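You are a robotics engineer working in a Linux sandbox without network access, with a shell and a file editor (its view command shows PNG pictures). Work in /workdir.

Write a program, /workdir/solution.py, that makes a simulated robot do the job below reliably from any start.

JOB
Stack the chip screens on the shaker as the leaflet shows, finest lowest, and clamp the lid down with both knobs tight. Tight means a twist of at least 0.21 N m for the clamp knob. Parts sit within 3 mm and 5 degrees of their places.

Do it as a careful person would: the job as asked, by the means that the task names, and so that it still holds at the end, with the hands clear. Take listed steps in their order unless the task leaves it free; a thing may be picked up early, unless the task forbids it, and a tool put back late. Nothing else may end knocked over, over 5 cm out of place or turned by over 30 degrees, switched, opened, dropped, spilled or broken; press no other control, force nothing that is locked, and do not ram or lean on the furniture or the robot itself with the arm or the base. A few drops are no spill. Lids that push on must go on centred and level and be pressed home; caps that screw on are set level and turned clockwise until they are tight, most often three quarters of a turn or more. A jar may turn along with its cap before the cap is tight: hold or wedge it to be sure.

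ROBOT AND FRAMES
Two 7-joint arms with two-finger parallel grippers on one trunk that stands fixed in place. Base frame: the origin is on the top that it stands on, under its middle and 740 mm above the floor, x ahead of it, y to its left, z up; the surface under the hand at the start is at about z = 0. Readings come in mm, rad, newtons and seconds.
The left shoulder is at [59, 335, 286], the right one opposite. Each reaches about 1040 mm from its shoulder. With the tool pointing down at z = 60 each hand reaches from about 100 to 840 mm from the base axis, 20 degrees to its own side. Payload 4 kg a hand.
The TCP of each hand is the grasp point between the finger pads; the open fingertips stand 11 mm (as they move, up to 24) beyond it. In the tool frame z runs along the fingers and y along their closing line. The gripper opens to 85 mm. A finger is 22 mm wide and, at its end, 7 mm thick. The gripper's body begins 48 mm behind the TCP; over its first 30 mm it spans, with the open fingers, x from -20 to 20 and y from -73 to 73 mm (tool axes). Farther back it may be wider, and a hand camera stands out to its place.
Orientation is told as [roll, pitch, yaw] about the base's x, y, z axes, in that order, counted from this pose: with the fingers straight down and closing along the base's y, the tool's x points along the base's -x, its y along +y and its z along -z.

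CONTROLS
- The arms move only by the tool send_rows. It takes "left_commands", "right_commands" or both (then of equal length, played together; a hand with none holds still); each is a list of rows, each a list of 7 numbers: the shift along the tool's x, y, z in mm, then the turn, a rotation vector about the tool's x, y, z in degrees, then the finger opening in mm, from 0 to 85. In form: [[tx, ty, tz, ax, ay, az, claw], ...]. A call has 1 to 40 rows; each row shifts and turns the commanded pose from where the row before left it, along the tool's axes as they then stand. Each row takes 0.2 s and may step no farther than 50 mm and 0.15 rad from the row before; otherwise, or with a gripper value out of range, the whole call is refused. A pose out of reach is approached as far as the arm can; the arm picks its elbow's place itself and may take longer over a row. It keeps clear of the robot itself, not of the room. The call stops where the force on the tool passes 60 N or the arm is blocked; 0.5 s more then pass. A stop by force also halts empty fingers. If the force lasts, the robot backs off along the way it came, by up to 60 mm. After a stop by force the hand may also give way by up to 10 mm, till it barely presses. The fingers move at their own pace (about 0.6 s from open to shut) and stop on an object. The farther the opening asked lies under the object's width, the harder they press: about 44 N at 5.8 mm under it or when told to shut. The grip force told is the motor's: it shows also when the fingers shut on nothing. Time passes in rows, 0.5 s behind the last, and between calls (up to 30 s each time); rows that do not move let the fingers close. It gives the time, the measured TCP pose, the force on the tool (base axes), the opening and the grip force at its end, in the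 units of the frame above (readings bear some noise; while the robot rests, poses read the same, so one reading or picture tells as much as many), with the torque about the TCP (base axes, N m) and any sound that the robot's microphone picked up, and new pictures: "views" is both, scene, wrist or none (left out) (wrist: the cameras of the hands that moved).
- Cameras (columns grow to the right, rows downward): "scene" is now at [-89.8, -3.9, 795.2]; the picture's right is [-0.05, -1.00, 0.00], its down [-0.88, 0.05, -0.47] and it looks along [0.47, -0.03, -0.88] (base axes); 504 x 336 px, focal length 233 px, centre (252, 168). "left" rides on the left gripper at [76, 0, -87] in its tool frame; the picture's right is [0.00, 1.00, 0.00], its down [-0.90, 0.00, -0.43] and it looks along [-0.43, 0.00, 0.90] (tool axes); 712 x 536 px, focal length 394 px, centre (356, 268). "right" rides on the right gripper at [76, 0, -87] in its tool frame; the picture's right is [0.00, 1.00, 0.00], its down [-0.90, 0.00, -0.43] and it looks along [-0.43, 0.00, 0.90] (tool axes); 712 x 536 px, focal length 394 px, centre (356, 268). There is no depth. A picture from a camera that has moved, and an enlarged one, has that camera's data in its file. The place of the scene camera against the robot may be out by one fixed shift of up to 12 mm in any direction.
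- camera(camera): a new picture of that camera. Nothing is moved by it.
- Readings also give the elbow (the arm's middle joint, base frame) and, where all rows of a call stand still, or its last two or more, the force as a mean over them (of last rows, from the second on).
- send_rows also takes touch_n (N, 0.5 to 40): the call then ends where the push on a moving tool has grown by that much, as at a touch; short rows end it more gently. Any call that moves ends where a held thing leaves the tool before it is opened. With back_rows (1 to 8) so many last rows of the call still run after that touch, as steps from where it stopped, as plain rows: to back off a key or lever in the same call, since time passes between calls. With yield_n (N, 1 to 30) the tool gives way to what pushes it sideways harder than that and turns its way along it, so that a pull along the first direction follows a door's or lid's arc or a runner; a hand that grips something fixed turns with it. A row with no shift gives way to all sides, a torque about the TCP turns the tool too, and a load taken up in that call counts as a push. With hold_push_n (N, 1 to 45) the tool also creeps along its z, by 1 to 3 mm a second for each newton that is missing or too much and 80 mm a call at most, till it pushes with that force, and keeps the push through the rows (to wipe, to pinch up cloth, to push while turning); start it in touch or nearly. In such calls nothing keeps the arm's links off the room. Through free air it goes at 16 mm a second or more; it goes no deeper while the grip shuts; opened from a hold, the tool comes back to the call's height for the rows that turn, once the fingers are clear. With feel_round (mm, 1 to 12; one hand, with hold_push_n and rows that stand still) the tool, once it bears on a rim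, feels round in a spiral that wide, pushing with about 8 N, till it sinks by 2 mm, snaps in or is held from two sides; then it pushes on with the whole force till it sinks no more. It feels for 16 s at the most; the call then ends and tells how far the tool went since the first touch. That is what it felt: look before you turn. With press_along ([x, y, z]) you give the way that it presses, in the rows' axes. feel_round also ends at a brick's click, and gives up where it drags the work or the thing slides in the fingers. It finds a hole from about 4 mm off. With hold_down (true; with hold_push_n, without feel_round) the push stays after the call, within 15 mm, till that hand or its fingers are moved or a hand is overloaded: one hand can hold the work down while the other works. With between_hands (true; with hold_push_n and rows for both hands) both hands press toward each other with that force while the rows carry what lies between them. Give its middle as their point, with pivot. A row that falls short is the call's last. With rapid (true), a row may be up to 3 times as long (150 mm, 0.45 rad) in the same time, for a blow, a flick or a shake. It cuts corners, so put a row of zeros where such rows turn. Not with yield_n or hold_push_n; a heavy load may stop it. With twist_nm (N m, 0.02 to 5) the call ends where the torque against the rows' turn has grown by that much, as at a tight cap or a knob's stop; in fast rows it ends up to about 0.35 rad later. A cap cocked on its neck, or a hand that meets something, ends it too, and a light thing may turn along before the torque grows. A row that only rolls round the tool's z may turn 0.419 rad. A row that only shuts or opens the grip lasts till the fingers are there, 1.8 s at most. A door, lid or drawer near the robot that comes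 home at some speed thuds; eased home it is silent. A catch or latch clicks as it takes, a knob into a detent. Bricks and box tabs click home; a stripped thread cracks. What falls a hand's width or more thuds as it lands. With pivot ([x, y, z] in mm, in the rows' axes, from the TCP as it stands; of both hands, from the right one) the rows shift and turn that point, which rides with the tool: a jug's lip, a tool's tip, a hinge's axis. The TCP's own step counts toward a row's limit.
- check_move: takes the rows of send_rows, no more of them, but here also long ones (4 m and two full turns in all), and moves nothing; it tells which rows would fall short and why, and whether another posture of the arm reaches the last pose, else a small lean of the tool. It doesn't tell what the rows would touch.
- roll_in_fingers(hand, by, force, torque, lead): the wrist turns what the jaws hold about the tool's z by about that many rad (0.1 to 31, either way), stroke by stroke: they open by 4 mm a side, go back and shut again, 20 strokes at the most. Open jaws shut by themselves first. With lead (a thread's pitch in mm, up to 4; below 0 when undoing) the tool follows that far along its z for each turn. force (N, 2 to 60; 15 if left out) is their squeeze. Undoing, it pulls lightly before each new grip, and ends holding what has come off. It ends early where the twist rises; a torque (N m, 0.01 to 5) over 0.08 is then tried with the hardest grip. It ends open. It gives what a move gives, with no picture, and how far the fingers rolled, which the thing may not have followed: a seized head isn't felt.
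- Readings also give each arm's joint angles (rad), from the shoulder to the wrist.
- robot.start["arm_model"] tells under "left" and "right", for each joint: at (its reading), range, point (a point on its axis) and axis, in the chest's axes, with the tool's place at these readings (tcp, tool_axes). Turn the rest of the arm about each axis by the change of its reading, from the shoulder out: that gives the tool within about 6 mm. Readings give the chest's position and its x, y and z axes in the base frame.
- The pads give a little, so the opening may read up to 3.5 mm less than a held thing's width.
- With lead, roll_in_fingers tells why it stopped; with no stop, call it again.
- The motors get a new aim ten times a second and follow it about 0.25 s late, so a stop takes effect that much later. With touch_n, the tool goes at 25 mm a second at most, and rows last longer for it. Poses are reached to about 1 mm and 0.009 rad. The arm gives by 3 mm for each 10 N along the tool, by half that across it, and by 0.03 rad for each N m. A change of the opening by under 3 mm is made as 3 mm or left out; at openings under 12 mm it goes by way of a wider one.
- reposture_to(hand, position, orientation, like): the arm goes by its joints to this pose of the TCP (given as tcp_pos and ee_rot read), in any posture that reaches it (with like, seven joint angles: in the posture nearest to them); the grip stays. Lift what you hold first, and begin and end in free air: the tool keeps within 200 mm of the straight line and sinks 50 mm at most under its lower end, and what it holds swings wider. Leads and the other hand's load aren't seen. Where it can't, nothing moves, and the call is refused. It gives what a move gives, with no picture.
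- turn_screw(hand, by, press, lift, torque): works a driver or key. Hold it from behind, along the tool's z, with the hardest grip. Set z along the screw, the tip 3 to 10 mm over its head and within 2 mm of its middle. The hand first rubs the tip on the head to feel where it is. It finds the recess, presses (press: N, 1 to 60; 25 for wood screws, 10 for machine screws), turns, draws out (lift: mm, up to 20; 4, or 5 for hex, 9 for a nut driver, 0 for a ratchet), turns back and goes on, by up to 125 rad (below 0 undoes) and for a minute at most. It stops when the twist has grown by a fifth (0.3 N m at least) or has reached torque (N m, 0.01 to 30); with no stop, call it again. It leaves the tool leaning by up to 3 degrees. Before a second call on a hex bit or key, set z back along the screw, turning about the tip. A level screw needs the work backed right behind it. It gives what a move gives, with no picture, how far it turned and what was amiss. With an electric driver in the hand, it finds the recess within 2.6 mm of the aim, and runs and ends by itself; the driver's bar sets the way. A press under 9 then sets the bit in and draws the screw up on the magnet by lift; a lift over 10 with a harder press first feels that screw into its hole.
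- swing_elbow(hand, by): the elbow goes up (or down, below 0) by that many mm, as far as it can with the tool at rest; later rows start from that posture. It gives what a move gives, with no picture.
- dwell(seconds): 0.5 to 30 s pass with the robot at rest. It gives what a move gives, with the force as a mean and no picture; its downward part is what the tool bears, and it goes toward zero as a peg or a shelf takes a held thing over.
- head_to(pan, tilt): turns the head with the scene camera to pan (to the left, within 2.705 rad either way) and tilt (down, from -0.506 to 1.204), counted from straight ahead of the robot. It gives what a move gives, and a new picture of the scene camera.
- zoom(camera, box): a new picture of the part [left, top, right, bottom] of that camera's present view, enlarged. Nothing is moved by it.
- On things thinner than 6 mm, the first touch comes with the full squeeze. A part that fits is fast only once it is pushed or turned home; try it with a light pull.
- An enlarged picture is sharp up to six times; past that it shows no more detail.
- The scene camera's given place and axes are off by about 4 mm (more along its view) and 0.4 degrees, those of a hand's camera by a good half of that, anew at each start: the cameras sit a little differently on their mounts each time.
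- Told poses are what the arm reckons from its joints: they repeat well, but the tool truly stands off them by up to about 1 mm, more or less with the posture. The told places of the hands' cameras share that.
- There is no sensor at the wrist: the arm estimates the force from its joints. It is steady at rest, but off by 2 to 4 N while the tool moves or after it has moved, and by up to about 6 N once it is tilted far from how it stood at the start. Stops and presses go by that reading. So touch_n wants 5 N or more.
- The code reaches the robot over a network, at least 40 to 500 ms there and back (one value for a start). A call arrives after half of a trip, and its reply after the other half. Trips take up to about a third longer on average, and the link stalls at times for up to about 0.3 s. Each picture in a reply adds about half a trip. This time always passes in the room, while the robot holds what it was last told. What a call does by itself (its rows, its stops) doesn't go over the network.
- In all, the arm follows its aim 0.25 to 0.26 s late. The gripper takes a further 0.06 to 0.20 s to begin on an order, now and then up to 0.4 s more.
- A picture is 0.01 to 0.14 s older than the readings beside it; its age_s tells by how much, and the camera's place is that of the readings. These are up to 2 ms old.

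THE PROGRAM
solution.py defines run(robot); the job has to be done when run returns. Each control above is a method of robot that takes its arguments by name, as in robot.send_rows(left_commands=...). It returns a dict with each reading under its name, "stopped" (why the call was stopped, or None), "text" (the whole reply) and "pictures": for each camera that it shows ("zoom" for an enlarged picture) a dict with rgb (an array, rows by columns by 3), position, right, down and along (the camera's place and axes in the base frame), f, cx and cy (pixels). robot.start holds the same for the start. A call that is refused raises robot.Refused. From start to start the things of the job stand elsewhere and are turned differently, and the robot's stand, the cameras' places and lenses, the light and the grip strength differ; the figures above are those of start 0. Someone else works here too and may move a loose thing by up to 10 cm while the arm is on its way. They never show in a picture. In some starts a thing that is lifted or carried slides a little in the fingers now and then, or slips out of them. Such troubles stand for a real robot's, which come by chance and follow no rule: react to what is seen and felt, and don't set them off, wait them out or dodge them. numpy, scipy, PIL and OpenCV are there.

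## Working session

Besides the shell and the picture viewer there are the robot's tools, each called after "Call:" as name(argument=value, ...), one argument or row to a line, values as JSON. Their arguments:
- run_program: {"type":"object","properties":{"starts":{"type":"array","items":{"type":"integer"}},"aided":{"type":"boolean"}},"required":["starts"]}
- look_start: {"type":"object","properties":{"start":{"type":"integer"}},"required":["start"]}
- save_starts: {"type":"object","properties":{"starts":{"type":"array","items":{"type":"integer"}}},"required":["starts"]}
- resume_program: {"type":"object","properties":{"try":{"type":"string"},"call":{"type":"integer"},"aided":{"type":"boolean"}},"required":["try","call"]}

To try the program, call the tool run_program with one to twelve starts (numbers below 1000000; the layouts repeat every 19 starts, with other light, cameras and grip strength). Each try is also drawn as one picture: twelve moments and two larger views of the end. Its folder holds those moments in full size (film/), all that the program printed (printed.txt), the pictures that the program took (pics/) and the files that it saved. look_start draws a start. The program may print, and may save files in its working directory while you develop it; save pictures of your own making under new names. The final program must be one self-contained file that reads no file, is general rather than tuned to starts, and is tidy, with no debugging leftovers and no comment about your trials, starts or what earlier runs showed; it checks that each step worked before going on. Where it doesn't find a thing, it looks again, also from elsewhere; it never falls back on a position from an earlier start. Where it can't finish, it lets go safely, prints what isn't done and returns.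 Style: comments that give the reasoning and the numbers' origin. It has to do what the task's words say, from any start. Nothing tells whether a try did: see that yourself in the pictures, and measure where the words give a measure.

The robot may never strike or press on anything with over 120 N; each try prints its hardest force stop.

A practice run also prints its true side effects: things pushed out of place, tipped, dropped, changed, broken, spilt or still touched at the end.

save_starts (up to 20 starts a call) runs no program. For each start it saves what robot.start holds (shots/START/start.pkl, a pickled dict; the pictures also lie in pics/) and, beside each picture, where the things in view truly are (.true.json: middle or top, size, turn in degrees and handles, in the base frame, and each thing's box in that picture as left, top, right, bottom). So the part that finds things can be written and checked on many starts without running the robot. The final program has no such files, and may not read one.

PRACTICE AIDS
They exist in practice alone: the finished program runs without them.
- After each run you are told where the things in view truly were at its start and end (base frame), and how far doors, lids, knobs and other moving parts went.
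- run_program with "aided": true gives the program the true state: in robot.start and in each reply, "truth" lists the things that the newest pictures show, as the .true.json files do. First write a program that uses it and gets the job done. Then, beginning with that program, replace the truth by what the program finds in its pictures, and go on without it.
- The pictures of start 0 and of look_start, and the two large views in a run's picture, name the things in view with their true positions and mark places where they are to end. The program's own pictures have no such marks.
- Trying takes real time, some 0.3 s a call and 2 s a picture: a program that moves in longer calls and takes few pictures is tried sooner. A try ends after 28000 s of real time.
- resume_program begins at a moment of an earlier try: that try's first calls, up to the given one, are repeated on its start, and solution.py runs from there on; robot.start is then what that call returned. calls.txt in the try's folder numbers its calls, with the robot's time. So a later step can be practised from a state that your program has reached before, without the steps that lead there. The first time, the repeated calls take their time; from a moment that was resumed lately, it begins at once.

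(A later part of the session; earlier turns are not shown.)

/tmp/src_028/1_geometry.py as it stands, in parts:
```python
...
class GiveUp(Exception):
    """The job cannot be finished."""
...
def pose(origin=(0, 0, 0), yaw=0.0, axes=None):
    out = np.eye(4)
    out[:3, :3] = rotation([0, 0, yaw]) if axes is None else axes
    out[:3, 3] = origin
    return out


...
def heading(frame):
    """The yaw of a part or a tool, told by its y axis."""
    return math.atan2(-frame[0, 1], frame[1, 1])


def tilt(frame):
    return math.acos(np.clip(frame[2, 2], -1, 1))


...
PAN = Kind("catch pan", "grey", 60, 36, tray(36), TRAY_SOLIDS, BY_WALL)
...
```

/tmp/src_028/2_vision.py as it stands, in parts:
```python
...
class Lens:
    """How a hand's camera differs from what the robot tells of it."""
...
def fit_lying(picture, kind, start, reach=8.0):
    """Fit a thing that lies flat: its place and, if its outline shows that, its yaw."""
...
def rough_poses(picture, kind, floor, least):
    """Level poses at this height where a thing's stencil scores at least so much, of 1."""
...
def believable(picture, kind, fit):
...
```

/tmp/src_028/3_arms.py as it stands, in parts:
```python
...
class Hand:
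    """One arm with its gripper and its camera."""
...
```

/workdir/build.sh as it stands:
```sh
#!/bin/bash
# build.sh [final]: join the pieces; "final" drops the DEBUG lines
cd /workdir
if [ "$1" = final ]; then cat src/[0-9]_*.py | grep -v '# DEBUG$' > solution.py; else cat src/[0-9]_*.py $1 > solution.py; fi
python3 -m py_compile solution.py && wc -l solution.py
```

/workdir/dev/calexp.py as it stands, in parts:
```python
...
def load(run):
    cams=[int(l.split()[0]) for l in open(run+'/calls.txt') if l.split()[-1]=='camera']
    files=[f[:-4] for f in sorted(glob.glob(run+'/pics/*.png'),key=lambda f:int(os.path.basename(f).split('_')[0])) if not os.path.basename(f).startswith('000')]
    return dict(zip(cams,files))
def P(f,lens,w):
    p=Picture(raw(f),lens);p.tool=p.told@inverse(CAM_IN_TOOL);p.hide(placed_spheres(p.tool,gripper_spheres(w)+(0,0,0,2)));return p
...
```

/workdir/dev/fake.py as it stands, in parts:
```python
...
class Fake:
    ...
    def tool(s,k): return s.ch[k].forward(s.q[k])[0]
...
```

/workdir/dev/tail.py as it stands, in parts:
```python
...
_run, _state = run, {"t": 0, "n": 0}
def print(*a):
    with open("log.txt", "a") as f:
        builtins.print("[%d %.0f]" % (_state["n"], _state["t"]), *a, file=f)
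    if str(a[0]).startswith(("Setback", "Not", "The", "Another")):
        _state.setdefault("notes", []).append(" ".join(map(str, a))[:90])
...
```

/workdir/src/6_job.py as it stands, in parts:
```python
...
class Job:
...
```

```bash
cd /workdir; ls runs/028_start146; head -5 runs/028_start146/calls.txt; grep -n -i "repost" runs/028_start146/calls.txt runs/028_start148/calls.txt | cut -c1-200; for r in 145 149; do echo; grep -n -i "left the\|stop" runs/028_start$r/calls.txt | grep -v "as much" | head -5 | cut -c1-200; done; sed -n 1,70p runs/028_start152/calls.txt | awk '{printf "%s:%s(%s) ",$1,$NF,$2}'
```

```text
calls.txt
film
film.png
pics
printed.txt
solution.py
1 10.8 s send_rows
2 14.2 s send_rows
3 14.4 s camera
4 22.1 s send_rows
5 22.3 s camera
runs/028_start146/calls.txt:45:45 112.9 s reposture_to
runs/028_start146/calls.txt:77:77 174.4 s reposture_to
runs/028_start146/calls.txt:200:200 389.5 s reposture_to
runs/028_start146/calls.txt:297:297 537.5 s reposture_to
runs/028_start148/calls.txt:47:47 111.1 s reposture_to
runs/028_start148/calls.txt:111:111 243.1 s reposture_to
runs/028_start148/calls.txt:143:143 300.5 s reposture_to
runs/028_start148/calls.txt:259:259 504.6 s reposture_to
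runs/028_start148/calls.txt:346:346 648.8 s reposture_to
runs/028_start148/calls.txt:392:392 876.6 s reposture_to


1:send_rows(5.0) 2:send_rows(8.2) 3:camera(8.4) 4:send_rows(12.1) 5:camera(12.2) 6:send_rows(21.3) 7:camera(21.4) 8:send_rows(24.8) 9:camera(24.9) 10:send_rows(31.1) 11:camera(31.2) 12:send_rows(36.1) 13:camera(36.2) 14:send_rows(37.8) 15:camera(37.9) 16:send_rows(42.1) 17:camera(42.2) 18:send_rows(47.4) 19:reposture_to(51.5) 20:send_rows(53.1) 21:camera(53.3) 22:send_rows(57.3) 23:camera(57.4) 24:send_rows(63.8) 25:reposture_to(68.8) 26:send_rows(70.4) 27:camera(70.5) 28:send_rows(81.8) 29:send_rows(83.2) 30:send_rows(88.8) 31:camera(88.8) 32:check_move(89.2) 33:send_rows(90.3) 34:camera(90.4) 35:send_rows(92.6) 36:send_rows(96.5) 37:camera(96.6) 38:send_rows(98.6) 39:send_rows(102.4) 40:camera(102.5) 41:check_move(102.8) 42:send_rows(104.0) 43:camera(104.1) 44:send_rows(105.5) 45:send_rows(106.5) 46:send_rows(108.5) 47:send_rows(110.1) 48:send_rows(111.7) 49:camera(111.8) 50:check_move(112.0) 51:send_rows(114.6) 52:send_rows(115.6) 53:send_rows(116.6) 54:send_rows(117.6) 55:send_rows(118.6) 56:camera(118.7) 57:send_rows(120.4) 58:send_rows(121.4) 59:send_rows(122.3) 60:send_rows(123.3) 61:send_rows(126.2) 62:send_rows(127.6) 63:send_rows(129.4) 64:camera(129.5) 65:send_rows(135.9) 66:send_rows(141.5) 67:camera(141.6) 68:check_move(142.0) 69:send_rows(143.2) 70:camera(143.2) 
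```

View /workdir/runs/028_start146/film.png

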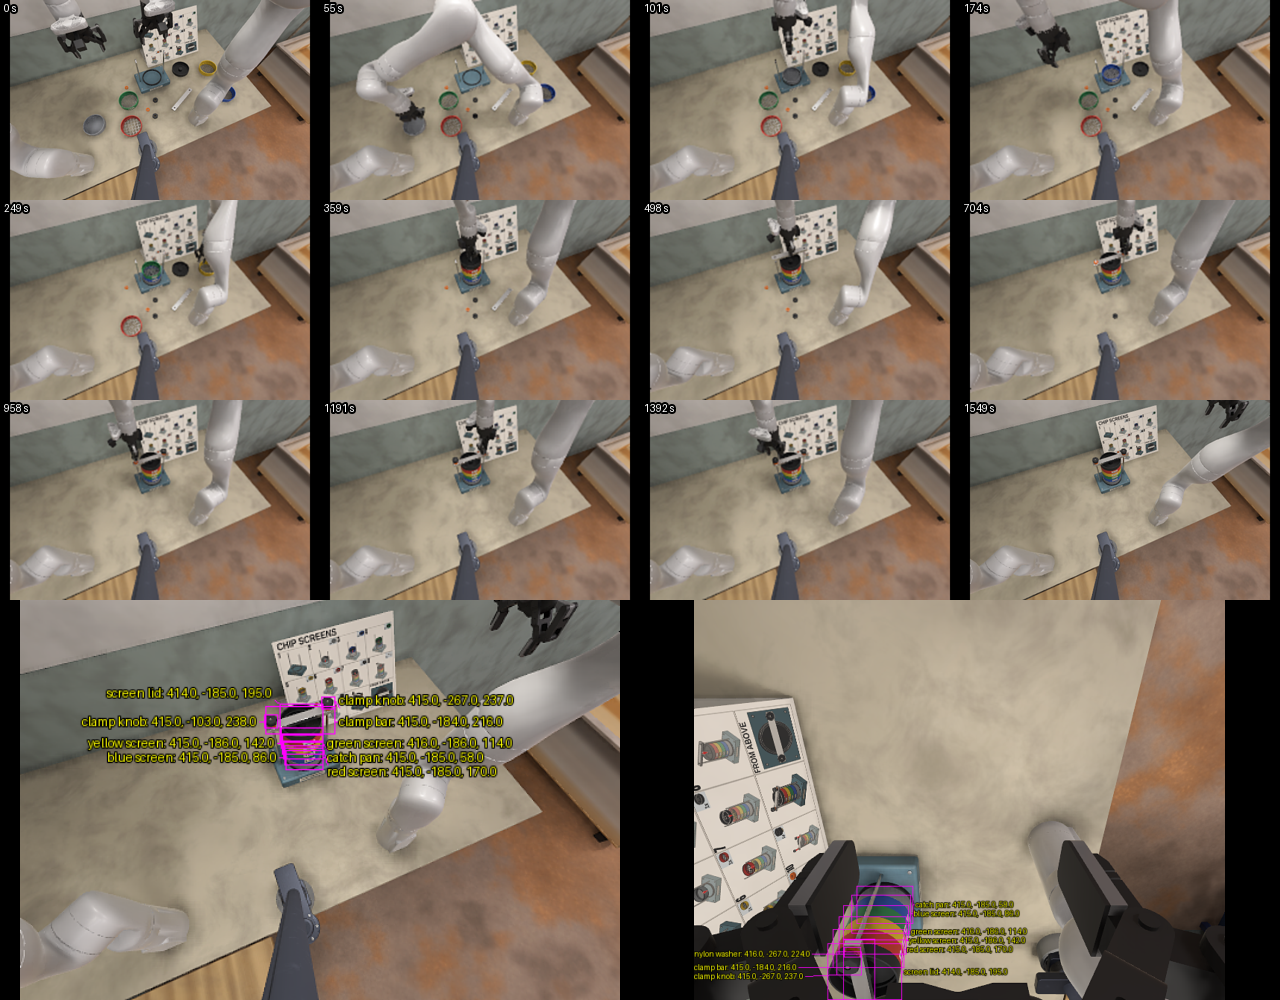

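```bash
cd /workdir; cat > /tmp/t12.py <<'E'
import sys;sys.path.insert(0,'/workdir/dev')
from calexp import *
run='runs/028_start152';M=load(run);Ls={k:Lens() for k in('left','right')}
for c,f in [(0,run+'/pics/000_right'),(0,run+'/pics/000_left')]+[(c,f) for c,f in M.items() if c<110]:
    L=Ls[f.split('_')[-1]];p=P(f,L,85 if c<28 else 24);L.tint=p.tint;o=[]
    for g in rough_poses(p,PAN,0,.3):
        fit=fit_lying(p,PAN,g)
        if fit.support>.5: o.append((fit.pose[:2,3].round().tolist(),'s%.2f v%.2f t%.2f'%(fit.support,fit.in_view,fit.on_table),believable(p,PAN,fit)))
    print(c,os.path.basename(f),p.tool[:3,3].round(),o)
E
python3 /tmp/t12.py | sed 's/np.True_/T/g; s/np.False_/F/g' | cut -c1-200; python3 - <<'E'
import sys;sys.path.insert(0,'/workdir/dev')
from calexp import *
for run in('runs/028_start145',):
    M=load(run);print([(c,f[-5],*P(f,Lens(),85).tool[:3,3].round().astype(int).tolist()) for c,f in M.items() if 20<c<520 and P(f,Lens(),85).tool[2,3]>230 and abs(P(f,Lens(),85).tool[0,3]-415)>20][:50])
E
```

```text
0 000_right [375. -19. 356.] [([495.0, 388.0], 's0.80 v0.54 t1.00', False), ([345.0, -250.0], 's0.74 v1.00 t1.00', F)]
0 000_left [376. 393. 449.] [([498.0, 398.0], 's0.80 v1.00 t1.00', T)]
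3 004_right [416. -30. 299.] []
5 007_right [410. -35. 299.] [([346.0, -249.0], 's0.72 v1.00 t1.00', F)]
7 010_right [417. -42. 299.] [([498.0, 387.0], 's0.90 v0.94 t1.00', T)]
9 012_right [421. -35. 299.] [([347.0, -249.0], 's0.60 v1.00 t0.94', F)]
11 015_right [289. -35. 150.] []
13 017_right [330.  26. 379.] [([344.0, -248.0], 's0.62 v1.00 t1.00', F)]
15 020_right [329.  34. 378.] [([344.0, -248.0], 's0.62 v1.00 t1.00', F)]
17 023_right [ 329. -471.  379.] []
21 029_right [ 330. -762.  379.] []
23 031_right [ 330. -221.  378.] [([536.0, -714.0], 's0.63 v0.60 t0.37', T)]
27 037_right [222. 132. 380.] [([494.0, 390.0], 's0.83 v1.00 t1.00', T)]
31 043_left [552. 392. 148.] [([498.0, 396.0], 's0.84 v0.90 t0.99', T)]
34 046_left [556. 397.  86.] [([546.0, 389.0], 's0.94 v0.83 t0.99', T)]
37 050_left [604. 389. 149.] [([583.0, 384.0], 's0.93 v0.92 t1.00', T)]
40 054_left [640. 385. 150.] [([584.0, 384.0], 's0.90 v0.91 t0.96', T)]
43 057_left [641. 384.  86.] [([584.0, 383.0], 's0.84 v0.80 t0.90', T)]
49 064_left [642. 384.  99.] []
56 072_left [467. 245.  99.] []
64 082_left [468. 245. 131.] [([411.0, 246.0], 's0.93 v0.89 t0.95', T)]
67 086_right [352. 262. 149.] [([408.0, 244.0], 's0.92 v0.90 t0.95', T)]
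70 089_right [354. 258.  85.] [([408.0, 245.0], 's0.93 v0.81 t0.92', T)]
78 098_right [353. 259.  97.] []
81 102_right [358. -49. 100.] []
89 111_right [358. -49. 169.] []
91 114_right [ 228. -516.  152.] [([191.0, -474.0], 's0.58 v0.92 t1.00', False)]
95 119_right [ 213. -528.  148.] [([190.0, -473.0], 's0.61 v0.92 t1.00', False)]
98 122_right [ 203. -529.   85.] [([190.0, -473.0], 's0.67 v0.83 t1.00', False)]
106 131_right [ 195. -530.   98.] []
[(49, 'r', 494, -399, 312), (171, 'r', 357, -74, 254), (231, 'r', 359, -70, 281), (247, 'r', 437, -259, 259), (251, 'r', 436, -305, 259), (273, 'r', 438, -258, 260), (277, 'r', 438, -303, 260), (421, 'r', 359, 125, 259), (423, 'r', 321, 103, 259), (425, 'r', 358, 81, 259)]
```

```bash
cd /workdir; cat dev/tail.py > /tmp/tail2.py; cat >> /tmp/tail2.py <<'E'
_rep = Hand.reposture
def _reposture(self, goal, joints):
    try: _rep(self, goal, joints)
    except Setback:
        print("   REFUSED", self.side, [f.name for f in traceback.extract_stack()][-4:-1], "now", self.now[:3,3].round(), round(math.degrees(heading(self.now))), round(math.pi-tilt(self.now),2), self.joints.round(2), "goal", goal[:3,3].round(), round(math.degrees(heading(goal))), joints.round(2), "n", _state["n"]); raise
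Hand.reposture = _reposture
_rd = Job.run_down
def _run_down(self, knob):
    if len(self.fitted) == 10: raise GiveUp("diagnosis only")
    return _rd(self, knob)
Job.run_down = _run_down
E
./build.sh /tmp/tail2.py
```

```text
2102 solution.py
```

Call:
run_program(
  starts=[146,148,145],
)

```text
start 146: the program ran to its end; ended at 971 s after 449 calls; force stops 0; side effects: none; picture: runs/029_start146/film.png
truly, at the start (base frame, mm): catch pan middle [244.0, 239.0, 18.0], turned -172.0 degrees; blue screen middle [133.0, -582.0, 18.0], turned -63.0 degrees; green screen middle [320.0, 10.0, 18.0], turned -90.0 degrees; yellow screen middle [351.0, -583.0, 18.0], turned -53.0 degrees; red screen middle [156.0, 43.0, 18.0], turned 174.0 degrees; screen lid middle [419.0, -403.0, 15.0], turned 116.0 degrees; clamp bar middle [205.0, -311.0, 6.0], turned 118.0 degrees; nylon washer middle [223.0, -81.0, 3.0], turned 73.0 degrees; nylon washer middle [430.0, -3.0, 3.0], turned 50.0 degrees; clamp knob middle [262.0, -147.0, 10.0], turned 84.0 degrees; clamp knob middle [163.0, -106.0, 10.0], turned 92.0 degrees
truly, at the end (base frame, mm): catch pan middle [415.0, -184.0, 58.0], turned 97.0 degrees; blue screen middle [415.0, -184.0, 86.0], turned -89.0 degrees; green screen middle [415.0, -186.0, 114.0], turned -90.0 degrees; yellow screen middle [415.0, -185.0, 142.0], turned -90.0 degrees; red screen middle [414.0, -186.0, 170.0], turned -90.0 degrees; screen lid middle [415.0, -185.0, 195.0], turned 115.0 degrees; clamp bar middle [414.0, -186.0, 216.0], turned 90.0 degrees; nylon washer middle [415.0, -267.0, 225.0], turned 51.0 degrees; clamp knob middle [415.0, -267.0, 238.0], turned -66.0 degrees; clamp knob middle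 [415.0, -103.0, 245.0], turned 91.0 degrees
F 31.8 cpu 104 mem 259; 7 notes: Setback: the left arm cannot take the knob that way | Setback: reposture_to was refused: it found no way there; nothing moved | Setback: reposture_to was refused: it found no way there; nothing moved | Not finished: diagnosis only.  Still to do: fit the knob, tighten the knobs.

start 148: the program ran to its end; ended at 979 s after 448 calls; force stops 0; side effects: none; picture: runs/029_start148/film.png
truly, at the start (base frame, mm): catch pan middle [508.0, 206.0, 18.0], turned 85.0 degrees; blue screen middle [143.0, -451.0, 18.0], turned -4.0 degrees; green screen middle [313.0, 160.0, 18.0], turned -102.0 degrees; yellow screen middle [389.0, -551.0, 18.0], turned 17.0 degrees; red screen middle [266.0, 334.0, 18.0], turned -33.0 degrees; screen lid middle [394.0, -304.0, 15.0], turned 87.0 degrees; clamp bar middle [164.0, -42.0, 6.0], turned 42.0 degrees; nylon washer middle [283.0, 56.0, 3.0], turned 15.0 degrees; nylon washer middle [81.0, 135.0, 3.0], turned 28.0 degrees; clamp knob middle [263.0, -306.0, 10.0], turned -66.0 degrees; clamp knob middle [196.0, -321.0, 10.0], turned -163.0 degrees; leaflet middle [580.0, -274.0, 133.0], turned -91.0 degrees
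truly, at the end (base frame, mm): catch pan middle [365.0, -84.0, 58.0], turned 86.0 degrees; blue screen middle [365.0, -84.0, 86.0], turned -90.0 degrees; green screen middle [365.0, -84.0, 114.0], turned -90.0 degrees; yellow screen middle [366.0, -84.0, 142.0], turned -90.0 degrees; red screen middle [366.0, -85.0, 170.0], turned -90.0 degrees; screen lid middle [365.0, -86.0, 195.0], turned 86.0 degrees; clamp bar middle [365.0, -85.0, 216.0], turned 90.0 degrees; nylon washer middle [365.0, -167.0, 225.0], turned -16.0 degrees; clamp knob middle [365.0, -167.0, 239.0], turned -30.0 degrees; clamp knob middle [365.0, -3.0, 245.0], turned 121.0 degrees
F 32.6 cpu 115 mem 251; 1 notes: Not finished: diagnosis only.  Still to do: fit the knob, tighten the knobs.

start 145: the program ran to its end; ended at 1096 s after 522 calls; force stops 0; side effects: none; picture: runs/029_start145/film.png
truly, at the start (base frame, mm): catch pan middle [476.0, 169.0, 18.0], turned -163.0 degrees; blue screen middle [288.0, -466.0, 18.0], turned 108.0 degrees; green screen middle [194.0, 50.0, 18.0], turned 169.0 degrees; yellow screen middle [456.0, -445.0, 18.0], turned -86.0 degrees; red screen middle [394.0, 397.0, 18.0], turned -41.0 degrees; screen lid middle [425.0, -282.0, 15.0], turned 171.0 degrees; clamp bar middle [186.0, -134.0, 6.0], turned 26.0 degrees; nylon washer middle [563.0, -29.0, 3.0], turned 153.0 degrees; nylon washer middle [284.0, 153.0, 3.0], turned 167.0 degrees; clamp knob middle [202.0, -224.0, 10.0], turned 81.0 degrees; clamp knob middle [245.0, -297.0, 10.0], turned 81.0 degrees
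truly, at the end (base frame, mm): catch pan middle [415.0, -85.0, 58.0], turned 166.0 degrees; blue screen middle [414.0, -85.0, 86.0], turned -90.0 degrees; green screen middle [415.0, -86.0, 114.0], turned -90.0 degrees; yellow screen middle [414.0, -85.0, 142.0], turned -90.0 degrees; red screen middle [415.0, -85.0, 170.0], turned -89.0 degrees; screen lid middle [415.0, -84.0, 195.0], turned 170.0 degrees; clamp bar middle [414.0, -85.0, 216.0], turned 90.0 degrees; nylon washer middle [415.0, -167.0, 225.0], turned 154.0 degrees; clamp knob middle [415.0, -3.0, 245.0], turned 81.0 degrees; clamp knob middle [415.0, -167.0, 239.0], turned 78.0 degrees
F 22.2 cpu 98 mem 251; 2 notes: Setback: the blue screen is not where it was | Not finished: diagnosis only.  Still to do: fit the knob, tighten the knobs.
```

```bash
cd /workdir && grep -h -B3 -A2 REFUSED runs/029_start146/log.txt | cut -c1-400 | head -60; ls src dev; wc -l src/*
```

```text
[375 808]    relay knob left 0.0 [ 162. -105.] [190.  12.]
[379 827] Setback: the left arm cannot take the knob that way
[380 830]    relay knob left 0.0 [ 163. -107.] [190.  12.]
[381 838]    REFUSED left ['pick', 'approach', 'travel'] now [ 220. -105.  370.] 33 0.0 [-1.58 -0.42 -2.48  1.19 -0.25  1.61  1.62] goal [ 220. -107.  370.] 93 [1.22 0.37 0.   1.2  0.   1.57 0.31] n 381
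[381 838] Setback: reposture_to was refused: it found no way there; nothing moved
[381 838]    relay knob left 0.0 [ 163. -107.] [190.  12.]
[382 847]    REFUSED left ['pick', 'approach', 'travel'] now [ 220. -105.  370.] 33 0.0 [-1.58 -0.42 -2.48  1.19 -0.25  1.61  1.61] goal [ 220. -107.  370.] 153 [ 1.22  0.37  0.    1.2   0.    1.57 -0.74] n 382
[382 847] Setback: reposture_to was refused: it found no way there; nothing moved
[382 847]    relay knob left 0.0 [ 163. -107.] [190.  12.]
[383 857]    REFUSED left ['pick', 'approach', 'travel'] now [ 220. -105.  370.] 33 0.01 [-1.57 -0.41 -2.48  1.2  -0.24  1.6   1.61] goal [ 220. -107.  370.] -147 [ 1.22  0.37  0.    1.2   0.    1.57 -1.79] n 383
[383 857] Setback: reposture_to was refused: it found no way there; nothing moved
[383 857]    relay knob left 0.0 [ 163. -107.] [190.  12.]
[384 867]    REFUSED left ['pick', 'approach', 'travel'] now [ 221. -106.  370.] 33 0.01 [-1.58 -0.42 -2.48  1.18 -0.25  1.62  1.61] goal [ 220. -107.  370.] -87 [ 1.22  0.37  0.    1.2   0.    1.57 -2.84] n 384
[384 867] Setback: reposture_to was refused: it found no way there; nothing moved
[384 867]    relay knob left 0.0 [ 163. -107.] [190.  12.]
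dev:
base.py
calexp.py
dims.py
ed.py
exp_twist.py
exp_weak.py
fake.py
gripexp.py
gripexp2.py
gripset.py
lg.sh
lib.py
many.sh
mont.py
replay.py
setup.py
tail.py
vis.py

src:
1_geometry.py
2_vision.py
3_arms.py
4_world.py
5_planner.py
6_job.py
   283 src/1_geometry.py
   473 src/2_vision.py
   187 src/3_arms.py
   210 src/4_world.py
   311 src/5_planner.py
   596 src/6_job.py
  2060 total
```

```bash
cd /workdir && grep -n "reposture_to\|def can_bring\|def bring\|Refused" src/*.py; grep -n "def believable" -A32 src/*.py
```

```text
src/3_arms.py:98:        except self.robot.Refused as refusal:
src/3_arms.py:184:        stopped = self.call("reposture_to", hand=self.side, position=goal[:3, 3].tolist(),
src/6_job.py:226:    def can_bring(self, thing, plan):
src/6_job.py:386:    def bring(self, thing, plan):
src/2_vision.py:359:def believable(picture, kind, fit):
src/2_vision.py-360-    if kind is LEAFLET:
src/2_vision.py-361-        return fit.support > 0.4 and fit.in_view > 0.25 and fit.on_table > 0.25
src/2_vision.py-362-    # A bit of a larger thing's edge can pass for a small one, but not with table all round.
src/2_vision.py-363-    support, in_view, on_table = (0.7, 0.8, 0.55) if kind.count > 1 else (0.6, 0.55, 0.35)
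src/2_vision.py-364-    if kind is BAR:   # any strip agrees with its long sides, which are three quarters of its edges
src/2_vision.py-365-        support = 0.82
src/2_vision.py-366-    if fit.support < support or fit.in_view < in_view or fit.on_table < on_table:
src/2_vision.py-367-        return False
src/2_vision.py-368-    if kind is PAN:
src/2_vision.py-369-        # A fine mesh looks just as grey, but has a coloured wall round it.
src/2_vision.py-370-        wall = carried(fit.pose, np.vstack([circle(radius, kind.height) for radius in (42, 48, 54, 59)]))
src/2_vision.py-371-        if any(picture.on(picture.colour(screen.colour), wall).mean() > 0.1 for screen in SCREENS):
src/2_vision.py-372-            return False
src/2_vision.py-373-    if kind in (PAN, LID):
src/2_vision.py-374-        # Both are colourless and of a size, but only the lid is under half as light as the table.
src/2_vision.py-375-        inside = carried(fit.pose, np.vstack([circle(25, 15), circle(40, 15)]))
src/2_vision.py-376-        light = picture.on(picture.light, inside)[picture.on(picture.clear, inside) > 0.99]
src/2_vision.py-377-        return len(light) > 10 and (np.median(light) < math.log(0.49)) == (kind is LID)
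src/2_vision.py-378-    return True
src/2_vision.py-379-
src/2_vision.py-380-
src/2_vision.py-381-def mesh_turn(picture, where):
src/2_vision.py-382-    """By how much a screen's wires are turned against its pose (+-45 degrees), or None."""
src/2_vision.py-383-    grid = np.mgrid[-46:46:0.4, -46:46:0.4].transpose(1, 2, 0)
src/2_vision.py-384-    spots = np.dstack([grid, np.full(grid.shape[:2], 7.0)])
src/2_vision.py-385-    eye = carried(inverse(where), picture.frame[:3, 3])
src/2_vision.py-386-    at_rim = spots + (eye - spots) * (36 - 7) / (eye[2] - 7)
src/2_vision.py-387-    pixels = picture.project(carried(where, spots))[0]
src/2_vision.py-388-    usable = ((np.linalg.norm(grid, axis=2) < 45) & (np.linalg.norm(at_rim[..., :2], axis=2) < 54)
src/2_vision.py-389-              & (picture.at(picture.clear, pixels) > 0.99))
src/2_vision.py-390-    usable = cv2.erode(usable.astype(np.uint8), np.ones((7, 7))) > 0
src/2_vision.py-391-    if usable.mean() < 0.1:
```

```bash
cd /workdir && cat src/3_arms.py
```

```text
# ---------------------------------------------------------------- the arms

class Chain:
    """An arm's joints, and the postures that its controller puts them in."""

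    def __init__(self, start, side):
        model = start["arm_model"][side]
        chest = told_pose(start["chest position"], start["chest axes"])
        self.at = np.array(model["at"])
        self.limits = np.array(model["range"]) + (0.05, -0.05)
        self.limits[3, 0] = 0.3   # a nearly straight elbow moves wildly
        self.points = carried(chest, model["point"])
        axes = np.array(model["axis"]) @ chest[:3, :3].T
        self.axes = axes / np.linalg.norm(axes, axis=1, keepdims=True)
        self.tool = chest @ told_pose(model["tcp"], model["tool_axes"])
        self.shoulder = self.points[1]
        self.upper, self.lower = np.linalg.norm(np.diff(self.points[[1, 3, 5]], axis=0), axis=1)

    def forward(self, joints):
        """The tool's pose, and a point and a direction of each joint's axis."""
        turn, shift = np.eye(3), np.zeros(3)
        points, axes = np.empty((7, 3)), np.empty((7, 3))
        for k, angle in enumerate(joints - self.at):
            points[k], axes[k] = turn @ self.points[k] + shift, turn @ self.axes[k]
            turn = turn @ rotation(self.axes[k] * angle)
            shift = points[k] - turn @ self.points[k]
        return pose(shift, axes=turn) @ self.tool, points, axes

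    def reach(self, joints, goal, moving=1.0, rounds=5):
        """The nearest joints that put the tool at the goal, or None."""
        for _ in range(rounds):
            tool, points, axes = self.forward(joints)
            # The controller weighs 300 mm like 1 rad and changes the joints least.
            miss = np.append((goal[:3, 3] - tool[:3, 3]) / 300, rotation_vector(goal @ inverse(tool)))
            if np.abs(miss).max() < 0.002:
                return joints
            slopes = np.vstack([np.cross(axes, tool[:3, 3] - points).T / 300, axes.T]) * moving
            step = slopes.T @ np.linalg.solve(slopes @ slopes.T + 1e-5 * np.eye(6), miss)
            joints = joints + step / max(1, np.abs(step).max() / 0.5)
        return None

    def allowed(self, joints):
        return joints is not None and np.all((joints > self.limits[:, 0]) & (joints < self.limits[:, 1]))

    def upright(self, goal, swivel=0.0):
        """The joints for a pose with the elbow up and the third joint at swivel, or None."""
        wrist = carried(goal, (0, 0, -WRIST)) - self.shoulder
        cosine = (wrist @ wrist - self.upper ** 2 - self.lower ** 2) / (2 * self.upper * self.lower)
        if not -0.85 < cosine < 0.97:
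            return None
        bend = math.acos(cosine)
        lift = (math.atan2(math.hypot(*wrist[:2]), wrist[2])
                - math.atan2(self.lower * math.sin(bend), self.upper + self.lower * cosine))
        swing = math.atan2(wrist[1], wrist[0]) * self.axes[0, 2]
        joints = np.array([swing, lift, 0, bend, 0, math.pi - lift - bend, 0])
        tool, _, axes = self.forward(joints)
        joints[6] = wrapped(heading(goal) - heading(tool)) * axes[6, 2]
        joints[2] = swivel
        joints = self.reach(joints, goal, moving=np.arange(7) != 2, rounds=12)
        return wrapped(joints) if joints is not None and self.allowed(wrapped(joints)) else None

    def elbow(self, joints):
        return self.forward(joints)[1][3]

    def link_spheres(self, joints):
        """The upper arm's far half and the forearm."""
        shoulder, elbow, wrist = self.forward(joints)[1][[1, 3, 5]]
        centres = np.vstack([np.linspace((shoulder + elbow) / 2, elbow, 4), np.linspace(elbow, wrist, 6)[1:]])
        return np.column_stack([centres, np.full(len(centres), 58.0)])


class Hand:
    """One arm with its gripper and its camera."""

    def __init__(self, robot, side):
        self.robot, self.side = robot, side
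        self.chain = Chain(robot.start, side)
        self.lens = Lens()
        self.opening = 85.0
        self.load = None   # the thing in the fingers
        self.grip = None   # its pose in the tool's frame
        self.taken = None  # that pose when it was taken
        self.rest = None   # where it waits while the other one works
        self.note(robot.start)

    def note(self, reply):
        turn = Rotation.from_euler("xyz", reply[self.side + "_ee_rot"]).as_matrix()
        self.now = pose(reply[self.side + "_tcp_pos"], axes=turn @ TOOL_DOWN)
        self.joints = np.array(reply[self.side + "_joint angles"])
        self.width = reply[self.side + "_gripper_width"]
        self.force = np.array(reply[self.side + "_force"])  # DEBUG

    def call(self, control, **arguments):
        try:
            reply = getattr(self.robot, control)(**arguments)
        except self.robot.Refused as refusal:
            raise Setback(f"{control} was refused: {refusal}") from None
        self.note(reply)
        return reply

    def spheres(self, joints=None):
        """The arm's bulk, as it stands or with these joints."""
        joints = self.joints if joints is None else joints
        tool = self.chain.forward(joints)[0]
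        return np.vstack([self.chain.link_spheres(joints), placed_spheres(tool, WRIST_SPHERES),
                          placed_spheres(tool, gripper_spheres(self.width))])

    def rows(self, poses):
        """Counted from the pose as read, so that errors of earlier moves do not add up."""
        rows = []
        for before, after in zip([self.now, *poses], poses):
            step = inverse(before) @ after
            rows.append([*step[:3, 3].tolist(), *np.degrees(rotation_vector(step)).tolist(), self.opening])
        return rows

    def send(self, rows, **options):
        return self.call("send_rows", **{self.side + "_commands": rows}, **options)

    def move(self, path, pace=40.0, **options):
        """Go through these poses, at so many mm a row.  Gives why it stopped, if it did."""
        while True:
            poses = in_steps([self.now, *path], pace)
            now, path = poses[:39], poses[39:]
            # A still row at the end lets the arm come to rest before it is read.
            stopped = self.send(self.rows(now + now[-1:]), **options)["stopped"]
            if stopped or not path:
                return stopped

    def go(self, *path, pace=40.0):
        """A move through free air."""
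        stopped = self.move(path, pace)
        if stopped:
            raise Setback(f"the {self.side} hand was stopped: {stopped}")
        distance, angle = mismatch(self.now, path[-1])
        if distance > 10 or angle > 0.08:
            raise Setback(f"the {self.side} hand fell {distance:.0f} mm short")

    def settle(self, goal):
        """Go to a pose and take out what the arm misses it by."""
        for _ in range(4):
            distance, angle = mismatch(self.now, goal)
            if distance < 0.3 and angle < 0.004:
                return
            self.go(goal, pace=15)

    def lower(self, goal, pace, touch):
        """Go down gently.  Gives how far above the goal a touch of so many newtons ended it."""
        stopped = self.move([goal], pace, touch_n=touch)
        if stopped and "force" not in stopped:
            raise Setback(f"the {self.side} hand was stopped: {stopped}")
        return self.now[2, 3] - goal[2, 3]

    def set_opening(self, opening):
        self.opening = float(opening)
        self.send(self.rows([self.now] * 3))

    def screw(self, angle):
        """Turn clockwise along a rod's thread.  Gives the twist against that, read at rest.

        The rod holds the hand in place, so the pose is left as it is rather than corrected.
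        """
        half = [0, 0, PITCH * angle / TURN / 2, 0, 0, math.degrees(angle) / 2, self.opening]
        reply = self.send([half] * 2 + [[0] * 6 + [self.opening]] * 2)
        if reply["stopped"]:
            raise Setback(f"the {self.side} hand was stopped: {reply['stopped']}")
        return reply[self.side + "_torque"][2]

    def spin(self, turns):
        """Run a knob along its thread with a light grip.  Gives the turns made, and why it stopped."""
        reply = self.call("roll_in_fingers", hand=self.side, by=turns * TURN, force=15, torque=0.3,
                          lead=math.copysign(PITCH, turns))
        self.opening = self.width
        return reply["fingers rolled"] / TURN, reply["stopped"]

    def can_follow(self, path):
        """The robot's own verdict, which knows its bulk better than the spheres do."""
        rows = self.rows(in_steps([self.now, *path], 400, 1.0)[:40])
        return f"{self.side} hand would fall short" not in self.robot.check_move(**{self.side + "_commands": rows})

    def reposture(self, goal, joints):
        orientation = Rotation.from_matrix(goal[:3, :3] @ TOOL_DOWN).as_euler("xyz")
        stopped = self.call("reposture_to", hand=self.side, position=goal[:3, 3].tolist(),
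                            orientation=orientation.tolist(), like=joints.tolist())["stopped"]
        if stopped:
            raise Setback(f"the {self.side} arm was stopped: {stopped}")
```

```bash
cd /workdir && cat src/6_job.py | sed -n 1,320p
```

```text
# ---------------------------------------------------------------- the job

ASKED = 0.21    # N m: the twist that the job calls tight
TIGHT = 0.35    # that and twice the 0.07 N m by which a mean of three readings is uncertain
PEAK = 1.8      # fingers that slip over a knob's corners twist it by so many times their mean
STROKE = math.radians(150)   # 2.5 flats: a knob that has followed looks different afterwards
EMPTY = 1.2     # fingers that read less than this hold nothing
# The holes leave some 0.7 mm round the rods, so a part that catches is tried on a 1 mm grid.
ASIDES = [(0, 0), (0, 0), *circle(1, 0, 6)[[0, 3, 1, 4, 2, 5], :2], *circle(1.9, 0, 12)[:, :2]]


def in_place(kind, where, place):
    """Whether a part sits in its place, with a margin to the 3 mm and 5 degrees allowed."""
    rise = where[2, 3] - place[2, 3]
    turn = wrapped(heading(where) - heading(place), math.pi if kind is BAR else TURN)
    # A knob that is only set on its rod stands up to 11 mm high, and may lean a little.
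    return (apart(where, place) < 2.2 and -4 < rise < (11 if kind is KNOB else 4)
            and tilt(where) < (0.12 if kind.count > 1 else 0.06)
            and (abs(turn) < 0.06 or not (kind.labelled or kind is BAR)))


class Job:
    def __init__(self, robot):
        self.robot, self.world = robot, World()
        self.left, self.right = self.hands = Hand(robot, "left"), Hand(robot, "right")
        self.planner = Planner(self.world, *self.hands)
        self.fitted = []    # the things in their places, in the order of PLACES
        self.setbacks = 0

    def place(self, kind):
        """The next free place for a part of this kind."""
        y, z = next((y, z) for other, y, z in PLACES[len(self.fitted):] if other is kind)
        return self.world.shaker.pose @ pose((0, y, z))

    def places(self, kind):
        """That place (rank, pose) in each yaw that will do."""
        yaws = (0,) if kind.labelled else (0, 180) if kind is BAR else range(0, 360, 30)
        return [(0, self.place(kind) @ pose(yaw=math.radians(yaw))) for yaw in yaws]

    # ---- moving an empty hand

    def other(self, hand):
        return self.left if hand is self.right else self.right

    def travel(self, hand, goal, opening=85):
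        """Take an empty hand to a pose, after putting the other to rest."""
        other, planner = self.other(hand), self.planner
        if goal is not hand.rest and mismatch(other.now, other.rest)[0] > 20:
            self.travel(other, other.rest)
        like = planner.posture(hand, goal)
        if like is None:
            raise Setback(f"the {hand.side} hand cannot reach there")
        spheres = np.vstack([bulk(opening), gripper_spheres(hand.opening)])
        hand.opening = float(opening)
        path = planner.empty_route(hand, hand.joints, hand.now, goal, spheres, like)
        if path is None:
            # Straight moves would wind the arm up, so it goes by its joints, over everything.
            stage, joints = planner.staging(hand, goal, like[2])
            path = planner.empty_route(hand, joints, stage, goal, spheres)
            if path is None:
                raise Setback(f"no way for the {hand.side} hand")
            hand.move(planner.way_up(hand, spheres)[1:])
            if hand.now[2, 3] < TRAVEL_LEVELS[-1] + 10:
                raise Setback(f"the {hand.side} hand cannot rise")
            hand.reposture(stage, joints)
        hand.go(*path[1:])

    def withdraw(self, hand):
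        """Back the fingers out along themselves, then lift them."""
        hand.move([backed(hand.now, 30), raised(backed(hand.now, 30), 60)], 20)

    # ---- looking

    def picture(self, hand, data=None):
        picture = Picture(data or self.robot.camera(camera=hand.side)["pictures"][hand.side], hand.lens)
        hand.lens.tint = picture.tint
        fingers = placed_spheres(hand.now, gripper_spheres(hand.width) + (0, 0, 0, 2))
        picture.hide(np.vstack([fingers, self.other(hand).spheres()]))
        return picture

    def look(self, hand, data=None):
        picture = self.picture(hand, data)
        self.world.take_in(picture)
        picture.classes.clear()
        return picture

    def can_view(self, hand, view, room):
        """With the wrist and the elbow well inside their ranges, so that the arm gets away again."""
        joints = self.planner.posture(hand, view)
        return (joints is not None and abs(joints[6]) < 2.7 and joints[3] > 0.6
                and self.planner.gap(hand, hand.spheres(joints)) > room)

    def look_from(self, views):
        """Take a picture from the first of these tool poses that a hand gets to, in three tries each."""
        for hand in (self.right, self.left):
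            for view in itertools.islice((view for view in views if self.can_view(hand, view, 20)), 3):
                try:
                    self.travel(hand, view)
                except Setback as setback:
                    print(f"Another view is needed: {setback}")
                    continue
                return self.look(hand)
        return None

    def look_at(self, point, heights, yaw):
        """Look down on a point from one of these heights over it, as near as can be toward a yaw."""
        turns = np.radians((0, 45, -45, 90, -90, 135, -135, 180))
        return self.look_from([tool_pose(np.add(point, (0, 0, height)), yaw + turn) @ pose((short * height, 0, 0))
                               for height in heights for short in (0.1, 0.4) for turn in turns])

    def sweep(self, thing):
        """Points, heights and yaws to look from: where a thing last was, then all over from four sides."""
        if thing.last is not None:
            for height, yaw in ((260, 0), (320, QUARTER), (320, -QUARTER)):
                yield (*thing.last[:2, 3], 0), height, yaw
        for yaw, height, xs in ((-QUARTER, 380, [330]), (QUARTER, 380, [330]),
                                (0, 320, [170, 480]), (math.pi, 320, [170, 480])):
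            world, done = self.world, []
            # The table's known stretch grows with each picture; its least known part comes first.
            while points := [(x, y, 0) for x in xs for y in np.arange(world.right + 130, world.left - 120, 20)
                             if all(math.dist((x, y, 0), other) > 240 for other in done)]:
                done.append(min(points, key=lambda point: world.seen_share(point)
                                + abs(point[1] - self.right.now[1, 3]) / 4000))
                yield done[-1], height, yaw

    def search(self, thing):
        """Look for a thing that lies flat; failing that, follow up patches of its colour."""
        hints = []
        for point, height, yaw in self.sweep(thing):
            picture = self.look_at(point, [height], yaw)
            if thing.pose is not None:
                if thing.upset:
                    self.locate(thing, thing.pose)
                return
            if picture and thing.kind in KINDS:
                hints += self.world.hints(thing, picture)
        # It may have rolled away, or lie on something.  What several pictures agree on comes first.
        hints = sorted(hints, key=lambda hint: -sum(apart(hint, other) < 30 for other in hints))
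        hints = [hint for k, hint in enumerate(hints) if all(apart(hint, other) > 100 for other in hints[:k])]
        for hint in hints[:5]:
            if self.locate(thing, hint):
                return

    def locate(self, thing, near):
        """Look for an upset part from three sides, first from afar, then from close by."""
        point, found = np.append(near[:2, 3], max(near[2, 3] - 130, 0)), False
        for heights in ((260, 330), (130, 200, 270)):
            pictures = [self.look_at(point, heights, yaw) for yaw in (-TURN / 3, 0, TURN / 3)]
            pictures = [picture for picture in pictures if picture is not None]
            if len(pictures) < 2 or not self.world.locate(thing, pictures, self.place(thing.kind)):
                break
            point, found = thing.pose[:3, 3], True
            print("   located", thing.kind.name, thing.pose[:3, 3].round(1), "tilt", round(math.degrees(tilt(thing.pose)), 1), "yaw", round(math.degrees(heading(thing.pose))), len(pictures))  # DEBUG
        return found and thing.pose is not None

    def find(self, thing):
        """Make sure that a thing's pose is known."""
        if thing.upset:
            self.locate(thing, thing.last if thing.pose is None else thing.pose)
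        if thing.pose is None:
            self.search(thing)
        if thing.pose is None:
            raise GiveUp(f"the {thing.kind.name} is nowhere to be seen")
        thing.upset = False

    def find_label(self, thing):
        """Look at a screen from above for its wires, then from aslant at the sides not yet seen."""
        for height, yaw in ((170, 0), (130, QUARTER), (220, -QUARTER)):
            if thing.pose is not None and not thing.squared:
                self.look_at(thing.pose[:3, 3], [height, height + 130], yaw)
        cameras = []
        while thing.pose is not None and thing.squared and not thing.label_known and len(cameras) < 6:
            unseen = [thing.pose @ pose(yaw=quarter * QUARTER) for quarter in np.flatnonzero(thing.votes == 0)]
            views, level = [], pose(thing.pose[:3, 3], heading(thing.pose))
            for bearing, (back, height), aside in itertools.product(
                    np.arange(16) * TURN / 16, ((200, 210), (250, 300), (150, 210), (290, 400)), (0, 0.4, -0.4)):
                camera = carried(level @ pose(yaw=bearing), (-back, 0, height))
                view = tool_pose(camera, heading(level) + bearing + aside) @ pose(-CAMERA)
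                # With a lens a tenth shorter than the hand's, to be on the safe side.
                gain = sum(shows_label(side, camera, 350) for side in unseen)
                if gain and all(math.dist(camera, other) > 90 for other in cameras):
                    views.append((3 * gain - abs(aside) - mismatch(view, self.right.now)[1] / 2, view))
            picture = self.look_from([view for _, view in sorted(views, key=lambda view: -view[0])])
            if picture is None:
                return
            cameras.append(picture.frame[:3, 3])

    def calibrate(self):
        """Circle over the shaker with the right camera; from two sides it is right over a rod."""
        hand, world, pictures = self.right, self.world, []
        for height, yaw, back in ((300, -90, 0), (300, 0, 0), (450, 45, 170), (300, 90, 0), (300, 180, 0),
                                  (150, 0, 120)):
            view = (world.shaker.pose @ tool_pose((0, 0, height), math.radians(yaw))
                    @ pose((back + ROD_Y - CAMERA[0], 0, 0)))
            if self.can_view(hand, view, 10):
                self.travel(hand, view)
                pictures.append(self.look(hand))
        if len(pictures) < 3:
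            raise Setback("too few views of the shaker")
        lens, shaker, misfit = calibrate(pictures, world.shaker.pose)
        print("calibrated", lens.mount[:3, 3].round(2), (1000 * rotation_vector(lens.mount)).round(1), 1.0, shaker[:2, 3].round(2), round(heading(shaker), 4), round(misfit, 2), len(pictures))  # DEBUG
        world.shaker.pose = shaker
        if misfit > 0.8:
            raise Setback("the shaker's pictures do not agree")
        lens.tint, hand.lens = hand.lens.tint, lens
        # All that was measured so far is to give way to what the better camera sees.
        for thing in world.things:
            thing.scale = 0.0
        world.leaflet_score = 0.0
        for picture in pictures:
            world.take_in(picture)
        return True

    # ---- handling a part

    @staticmethod
    def check_hold(hand):
        """The pads give, so the opening may read up to 3.5 mm less than the part's width."""
        thing = hand.load
        thing.pose = hand.now @ hand.grip
        if hand.width < EMPTY or abs(hand.width - thing.kind.grasp.width) > 4.5:
            raise Setback(f"the grip on the {thing.kind.name} reads {hand.width} mm")

    def can_bring(self, thing, plan):
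        """Check a plan from the posture that the arm has come to, or else from the planned one."""
        hand = plan.hand
        path = self.planner.whole_route(thing, plan, hand.joints)
        joints = self.planner.posture(hand, hand.now)
        if path is None and joints is not None and np.abs(joints - hand.joints).max() < 1.2:
            hand.reposture(hand.now, joints)
            path = self.planner.whole_route(thing, plan, hand.joints)
        return path is not None and hand.can_follow(path)

    def approach(self, thing, plan):
        """Bring the open fingers round a part.  Someone may move it, so it is looked at twice."""
        hand, name = plan.hand, thing.kind.name
        self.travel(hand, backed(plan.start @ plan.grasp, HOVER), thing.kind.grasp.opening)
        for back in (HOVER, 45):
            if back < HOVER:
                hand.go(backed(thing.pose @ plan.grasp, back))
            self.look(hand)
            if back == HOVER and not thing.in_sight:
                thing.lose()
            if thing.pose is None or not alike(thing.pose, plan.start, 15, 0.25):
                raise Setback(f"the {name} is not where it was")
            tool = thing.pose @ plan.grasp
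            if self.planner.room(hand, [hand.now, tool], bulk(hand.opening), thing) < 2:
                raise Setback(f"something is in the way of the {name}")
            if back == HOVER and not self.can_bring(thing, plan):
                raise Setback(f"the {hand.side} arm cannot take the {name} that way")
        hand.settle(backed(tool, 20))
        if hand.lower(tool, 4, 8) > 3:
            thing.upset = True
            raise Setback(f"the fingers met something at the {name}")

    def pick(self, thing, plan):
        hand = plan.hand
        try:
            self.approach(thing, plan)
        except Setback:
            if thing.pose is not None and apart(thing.pose, plan.start) < 15:
                self.planner.barred.append(plan.start @ plan.grasp)
            raise
        hand.load, thing.state = thing, "held"
        hand.grip = hand.taken = inverse(hand.now) @ thing.pose
        # Shutting centres the part along the closing line, more exactly than a picture can tell.
        hand.grip[1, 3] = inverse(plan.grasp)[1, 3]
        hand.set_opening(0)
        self.check_hold(hand)
        hand.go(raised(hand.now, CARRY_LEVELS[0]), pace=15)
        self.measure_grip(hand)

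    def measure_grip(self, hand):
        """Fit the held part's pose in the fingers: it may have slid, or swung between the pads."""
        self.check_hold(hand)
        thing, picture, pads = hand.load, self.picture(hand), hand.now @ pose((0, 0, 17))
        slid = fit_outline([picture], thing.kind, thing.pose, (6, 0.3, 6, 0.003, 0.003, 0.05), pads, 5)
        starts = [pads @ pose(axes=rotation((0, swing, 0))) @ inverse(pads) @ thing.pose
                  for swing in (0, -0.25, 0.25)]
        swung = max((fit_outline([picture], thing.kind, start, (8, 3, 10, 0.03, 0.3, 0.05), pads, 12)
                     for start in starts), key=lambda fit: fit.merit)
        # The freer fit is the less exact, so it has to be clearly the better one.
        fit = swung if swung.merit > slid.merit + 0.15 else slid
        print("   grip", thing.kind.name, hand.side[0], hand.width, "SWUNG" if fit is swung else "", *["| %s %s s%.2f v%.2f e%.2f" % (((inverse(hand.now) @ f.pose)[:3, 3] - hand.taken[:3, 3]).round(1), np.degrees(rotation_vector(inverse(hand.now) @ f.pose @ inverse(hand.taken))).round(1), f.support, f.in_view, f.error) for f in (slid, swung)])  # DEBUG
        # What was known stands against a poor picture, against a fit that has the part slide
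        # upward, and against the left camera's own error.
        sunk = (inverse(pads) @ fit.pose @ inverse(hand.now @ hand.taken) @ pads)[2, 3]
        if fit.support > 0.7 and sunk > -2.5 and not (hand is self.left and alike(fit.pose, thing.pose, 8, 0.1)):
            turn = mesh_turn(picture, fit.pose) if thing.kind.labelled else None
            thing.pose = fit.pose @ pose(yaw=turn or 0)
        hand.grip = inverse(hand.now) @ thing.pose

    def carry(self, hand, goal):
        path = self.planner.carry_route(hand, hand.joints, hand.now, hand.load, hand.grip, goal)
        if path is None or not hand.can_follow(path[1:]):
            raise Setback(f"no way to carry the {hand.load.kind.name}")
        hand.go(*path[1:], pace=30)

    def set_down(self, hand, goal):
        """Lower the held part to its goal until it touches.  Gives how far above the goal that was."""
        thing, name, on_table = hand.load, hand.load.kind.name, goal[2, 3] < DECK / 2
        # What catches stays 8 mm or more too high.  A knob meets its thread some 7 mm early.
        play = 8 if on_table else 11 if thing.kind is KNOB else 4.5
        headroom = self.planner.headroom(goal)
        hand.settle(raised(goal @ inverse(hand.grip), headroom))
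        height = 12 if on_table else headroom - 7
        for aside in ASIDES[:2] if on_table else ASIDES:
            self.measure_grip(hand)
            tool = shifted(goal @ inverse(hand.grip), (*aside, 0))
            # It does no harm if the fingertips touch first, within the last few millimetres.
            room = self.planner.room(hand, [hand.now, raised(tool, min(play, 6))], bulk(hand.width), thing)
            # A knob is to be turned about the tool's axis.
            moved = inverse(hand.taken) @ hand.grip
            if room < 0 or (thing.kind is KNOB and not on_table and (apart(moved, pose()) > 3.5 or tilt(moved) > 0.06)):
                raise Setback(f"the {name} has moved too far in the fingers")
            hand.settle(raised(tool, height))
            early = hand.lower(raised(tool, -8), 1.5, 6) - 8
            print("   set down", name, np.round(aside, 1), round(early, 1), (hand.now[:2, 3] - tool[:2, 3]).round(1), hand.force)  # DEBUG
```

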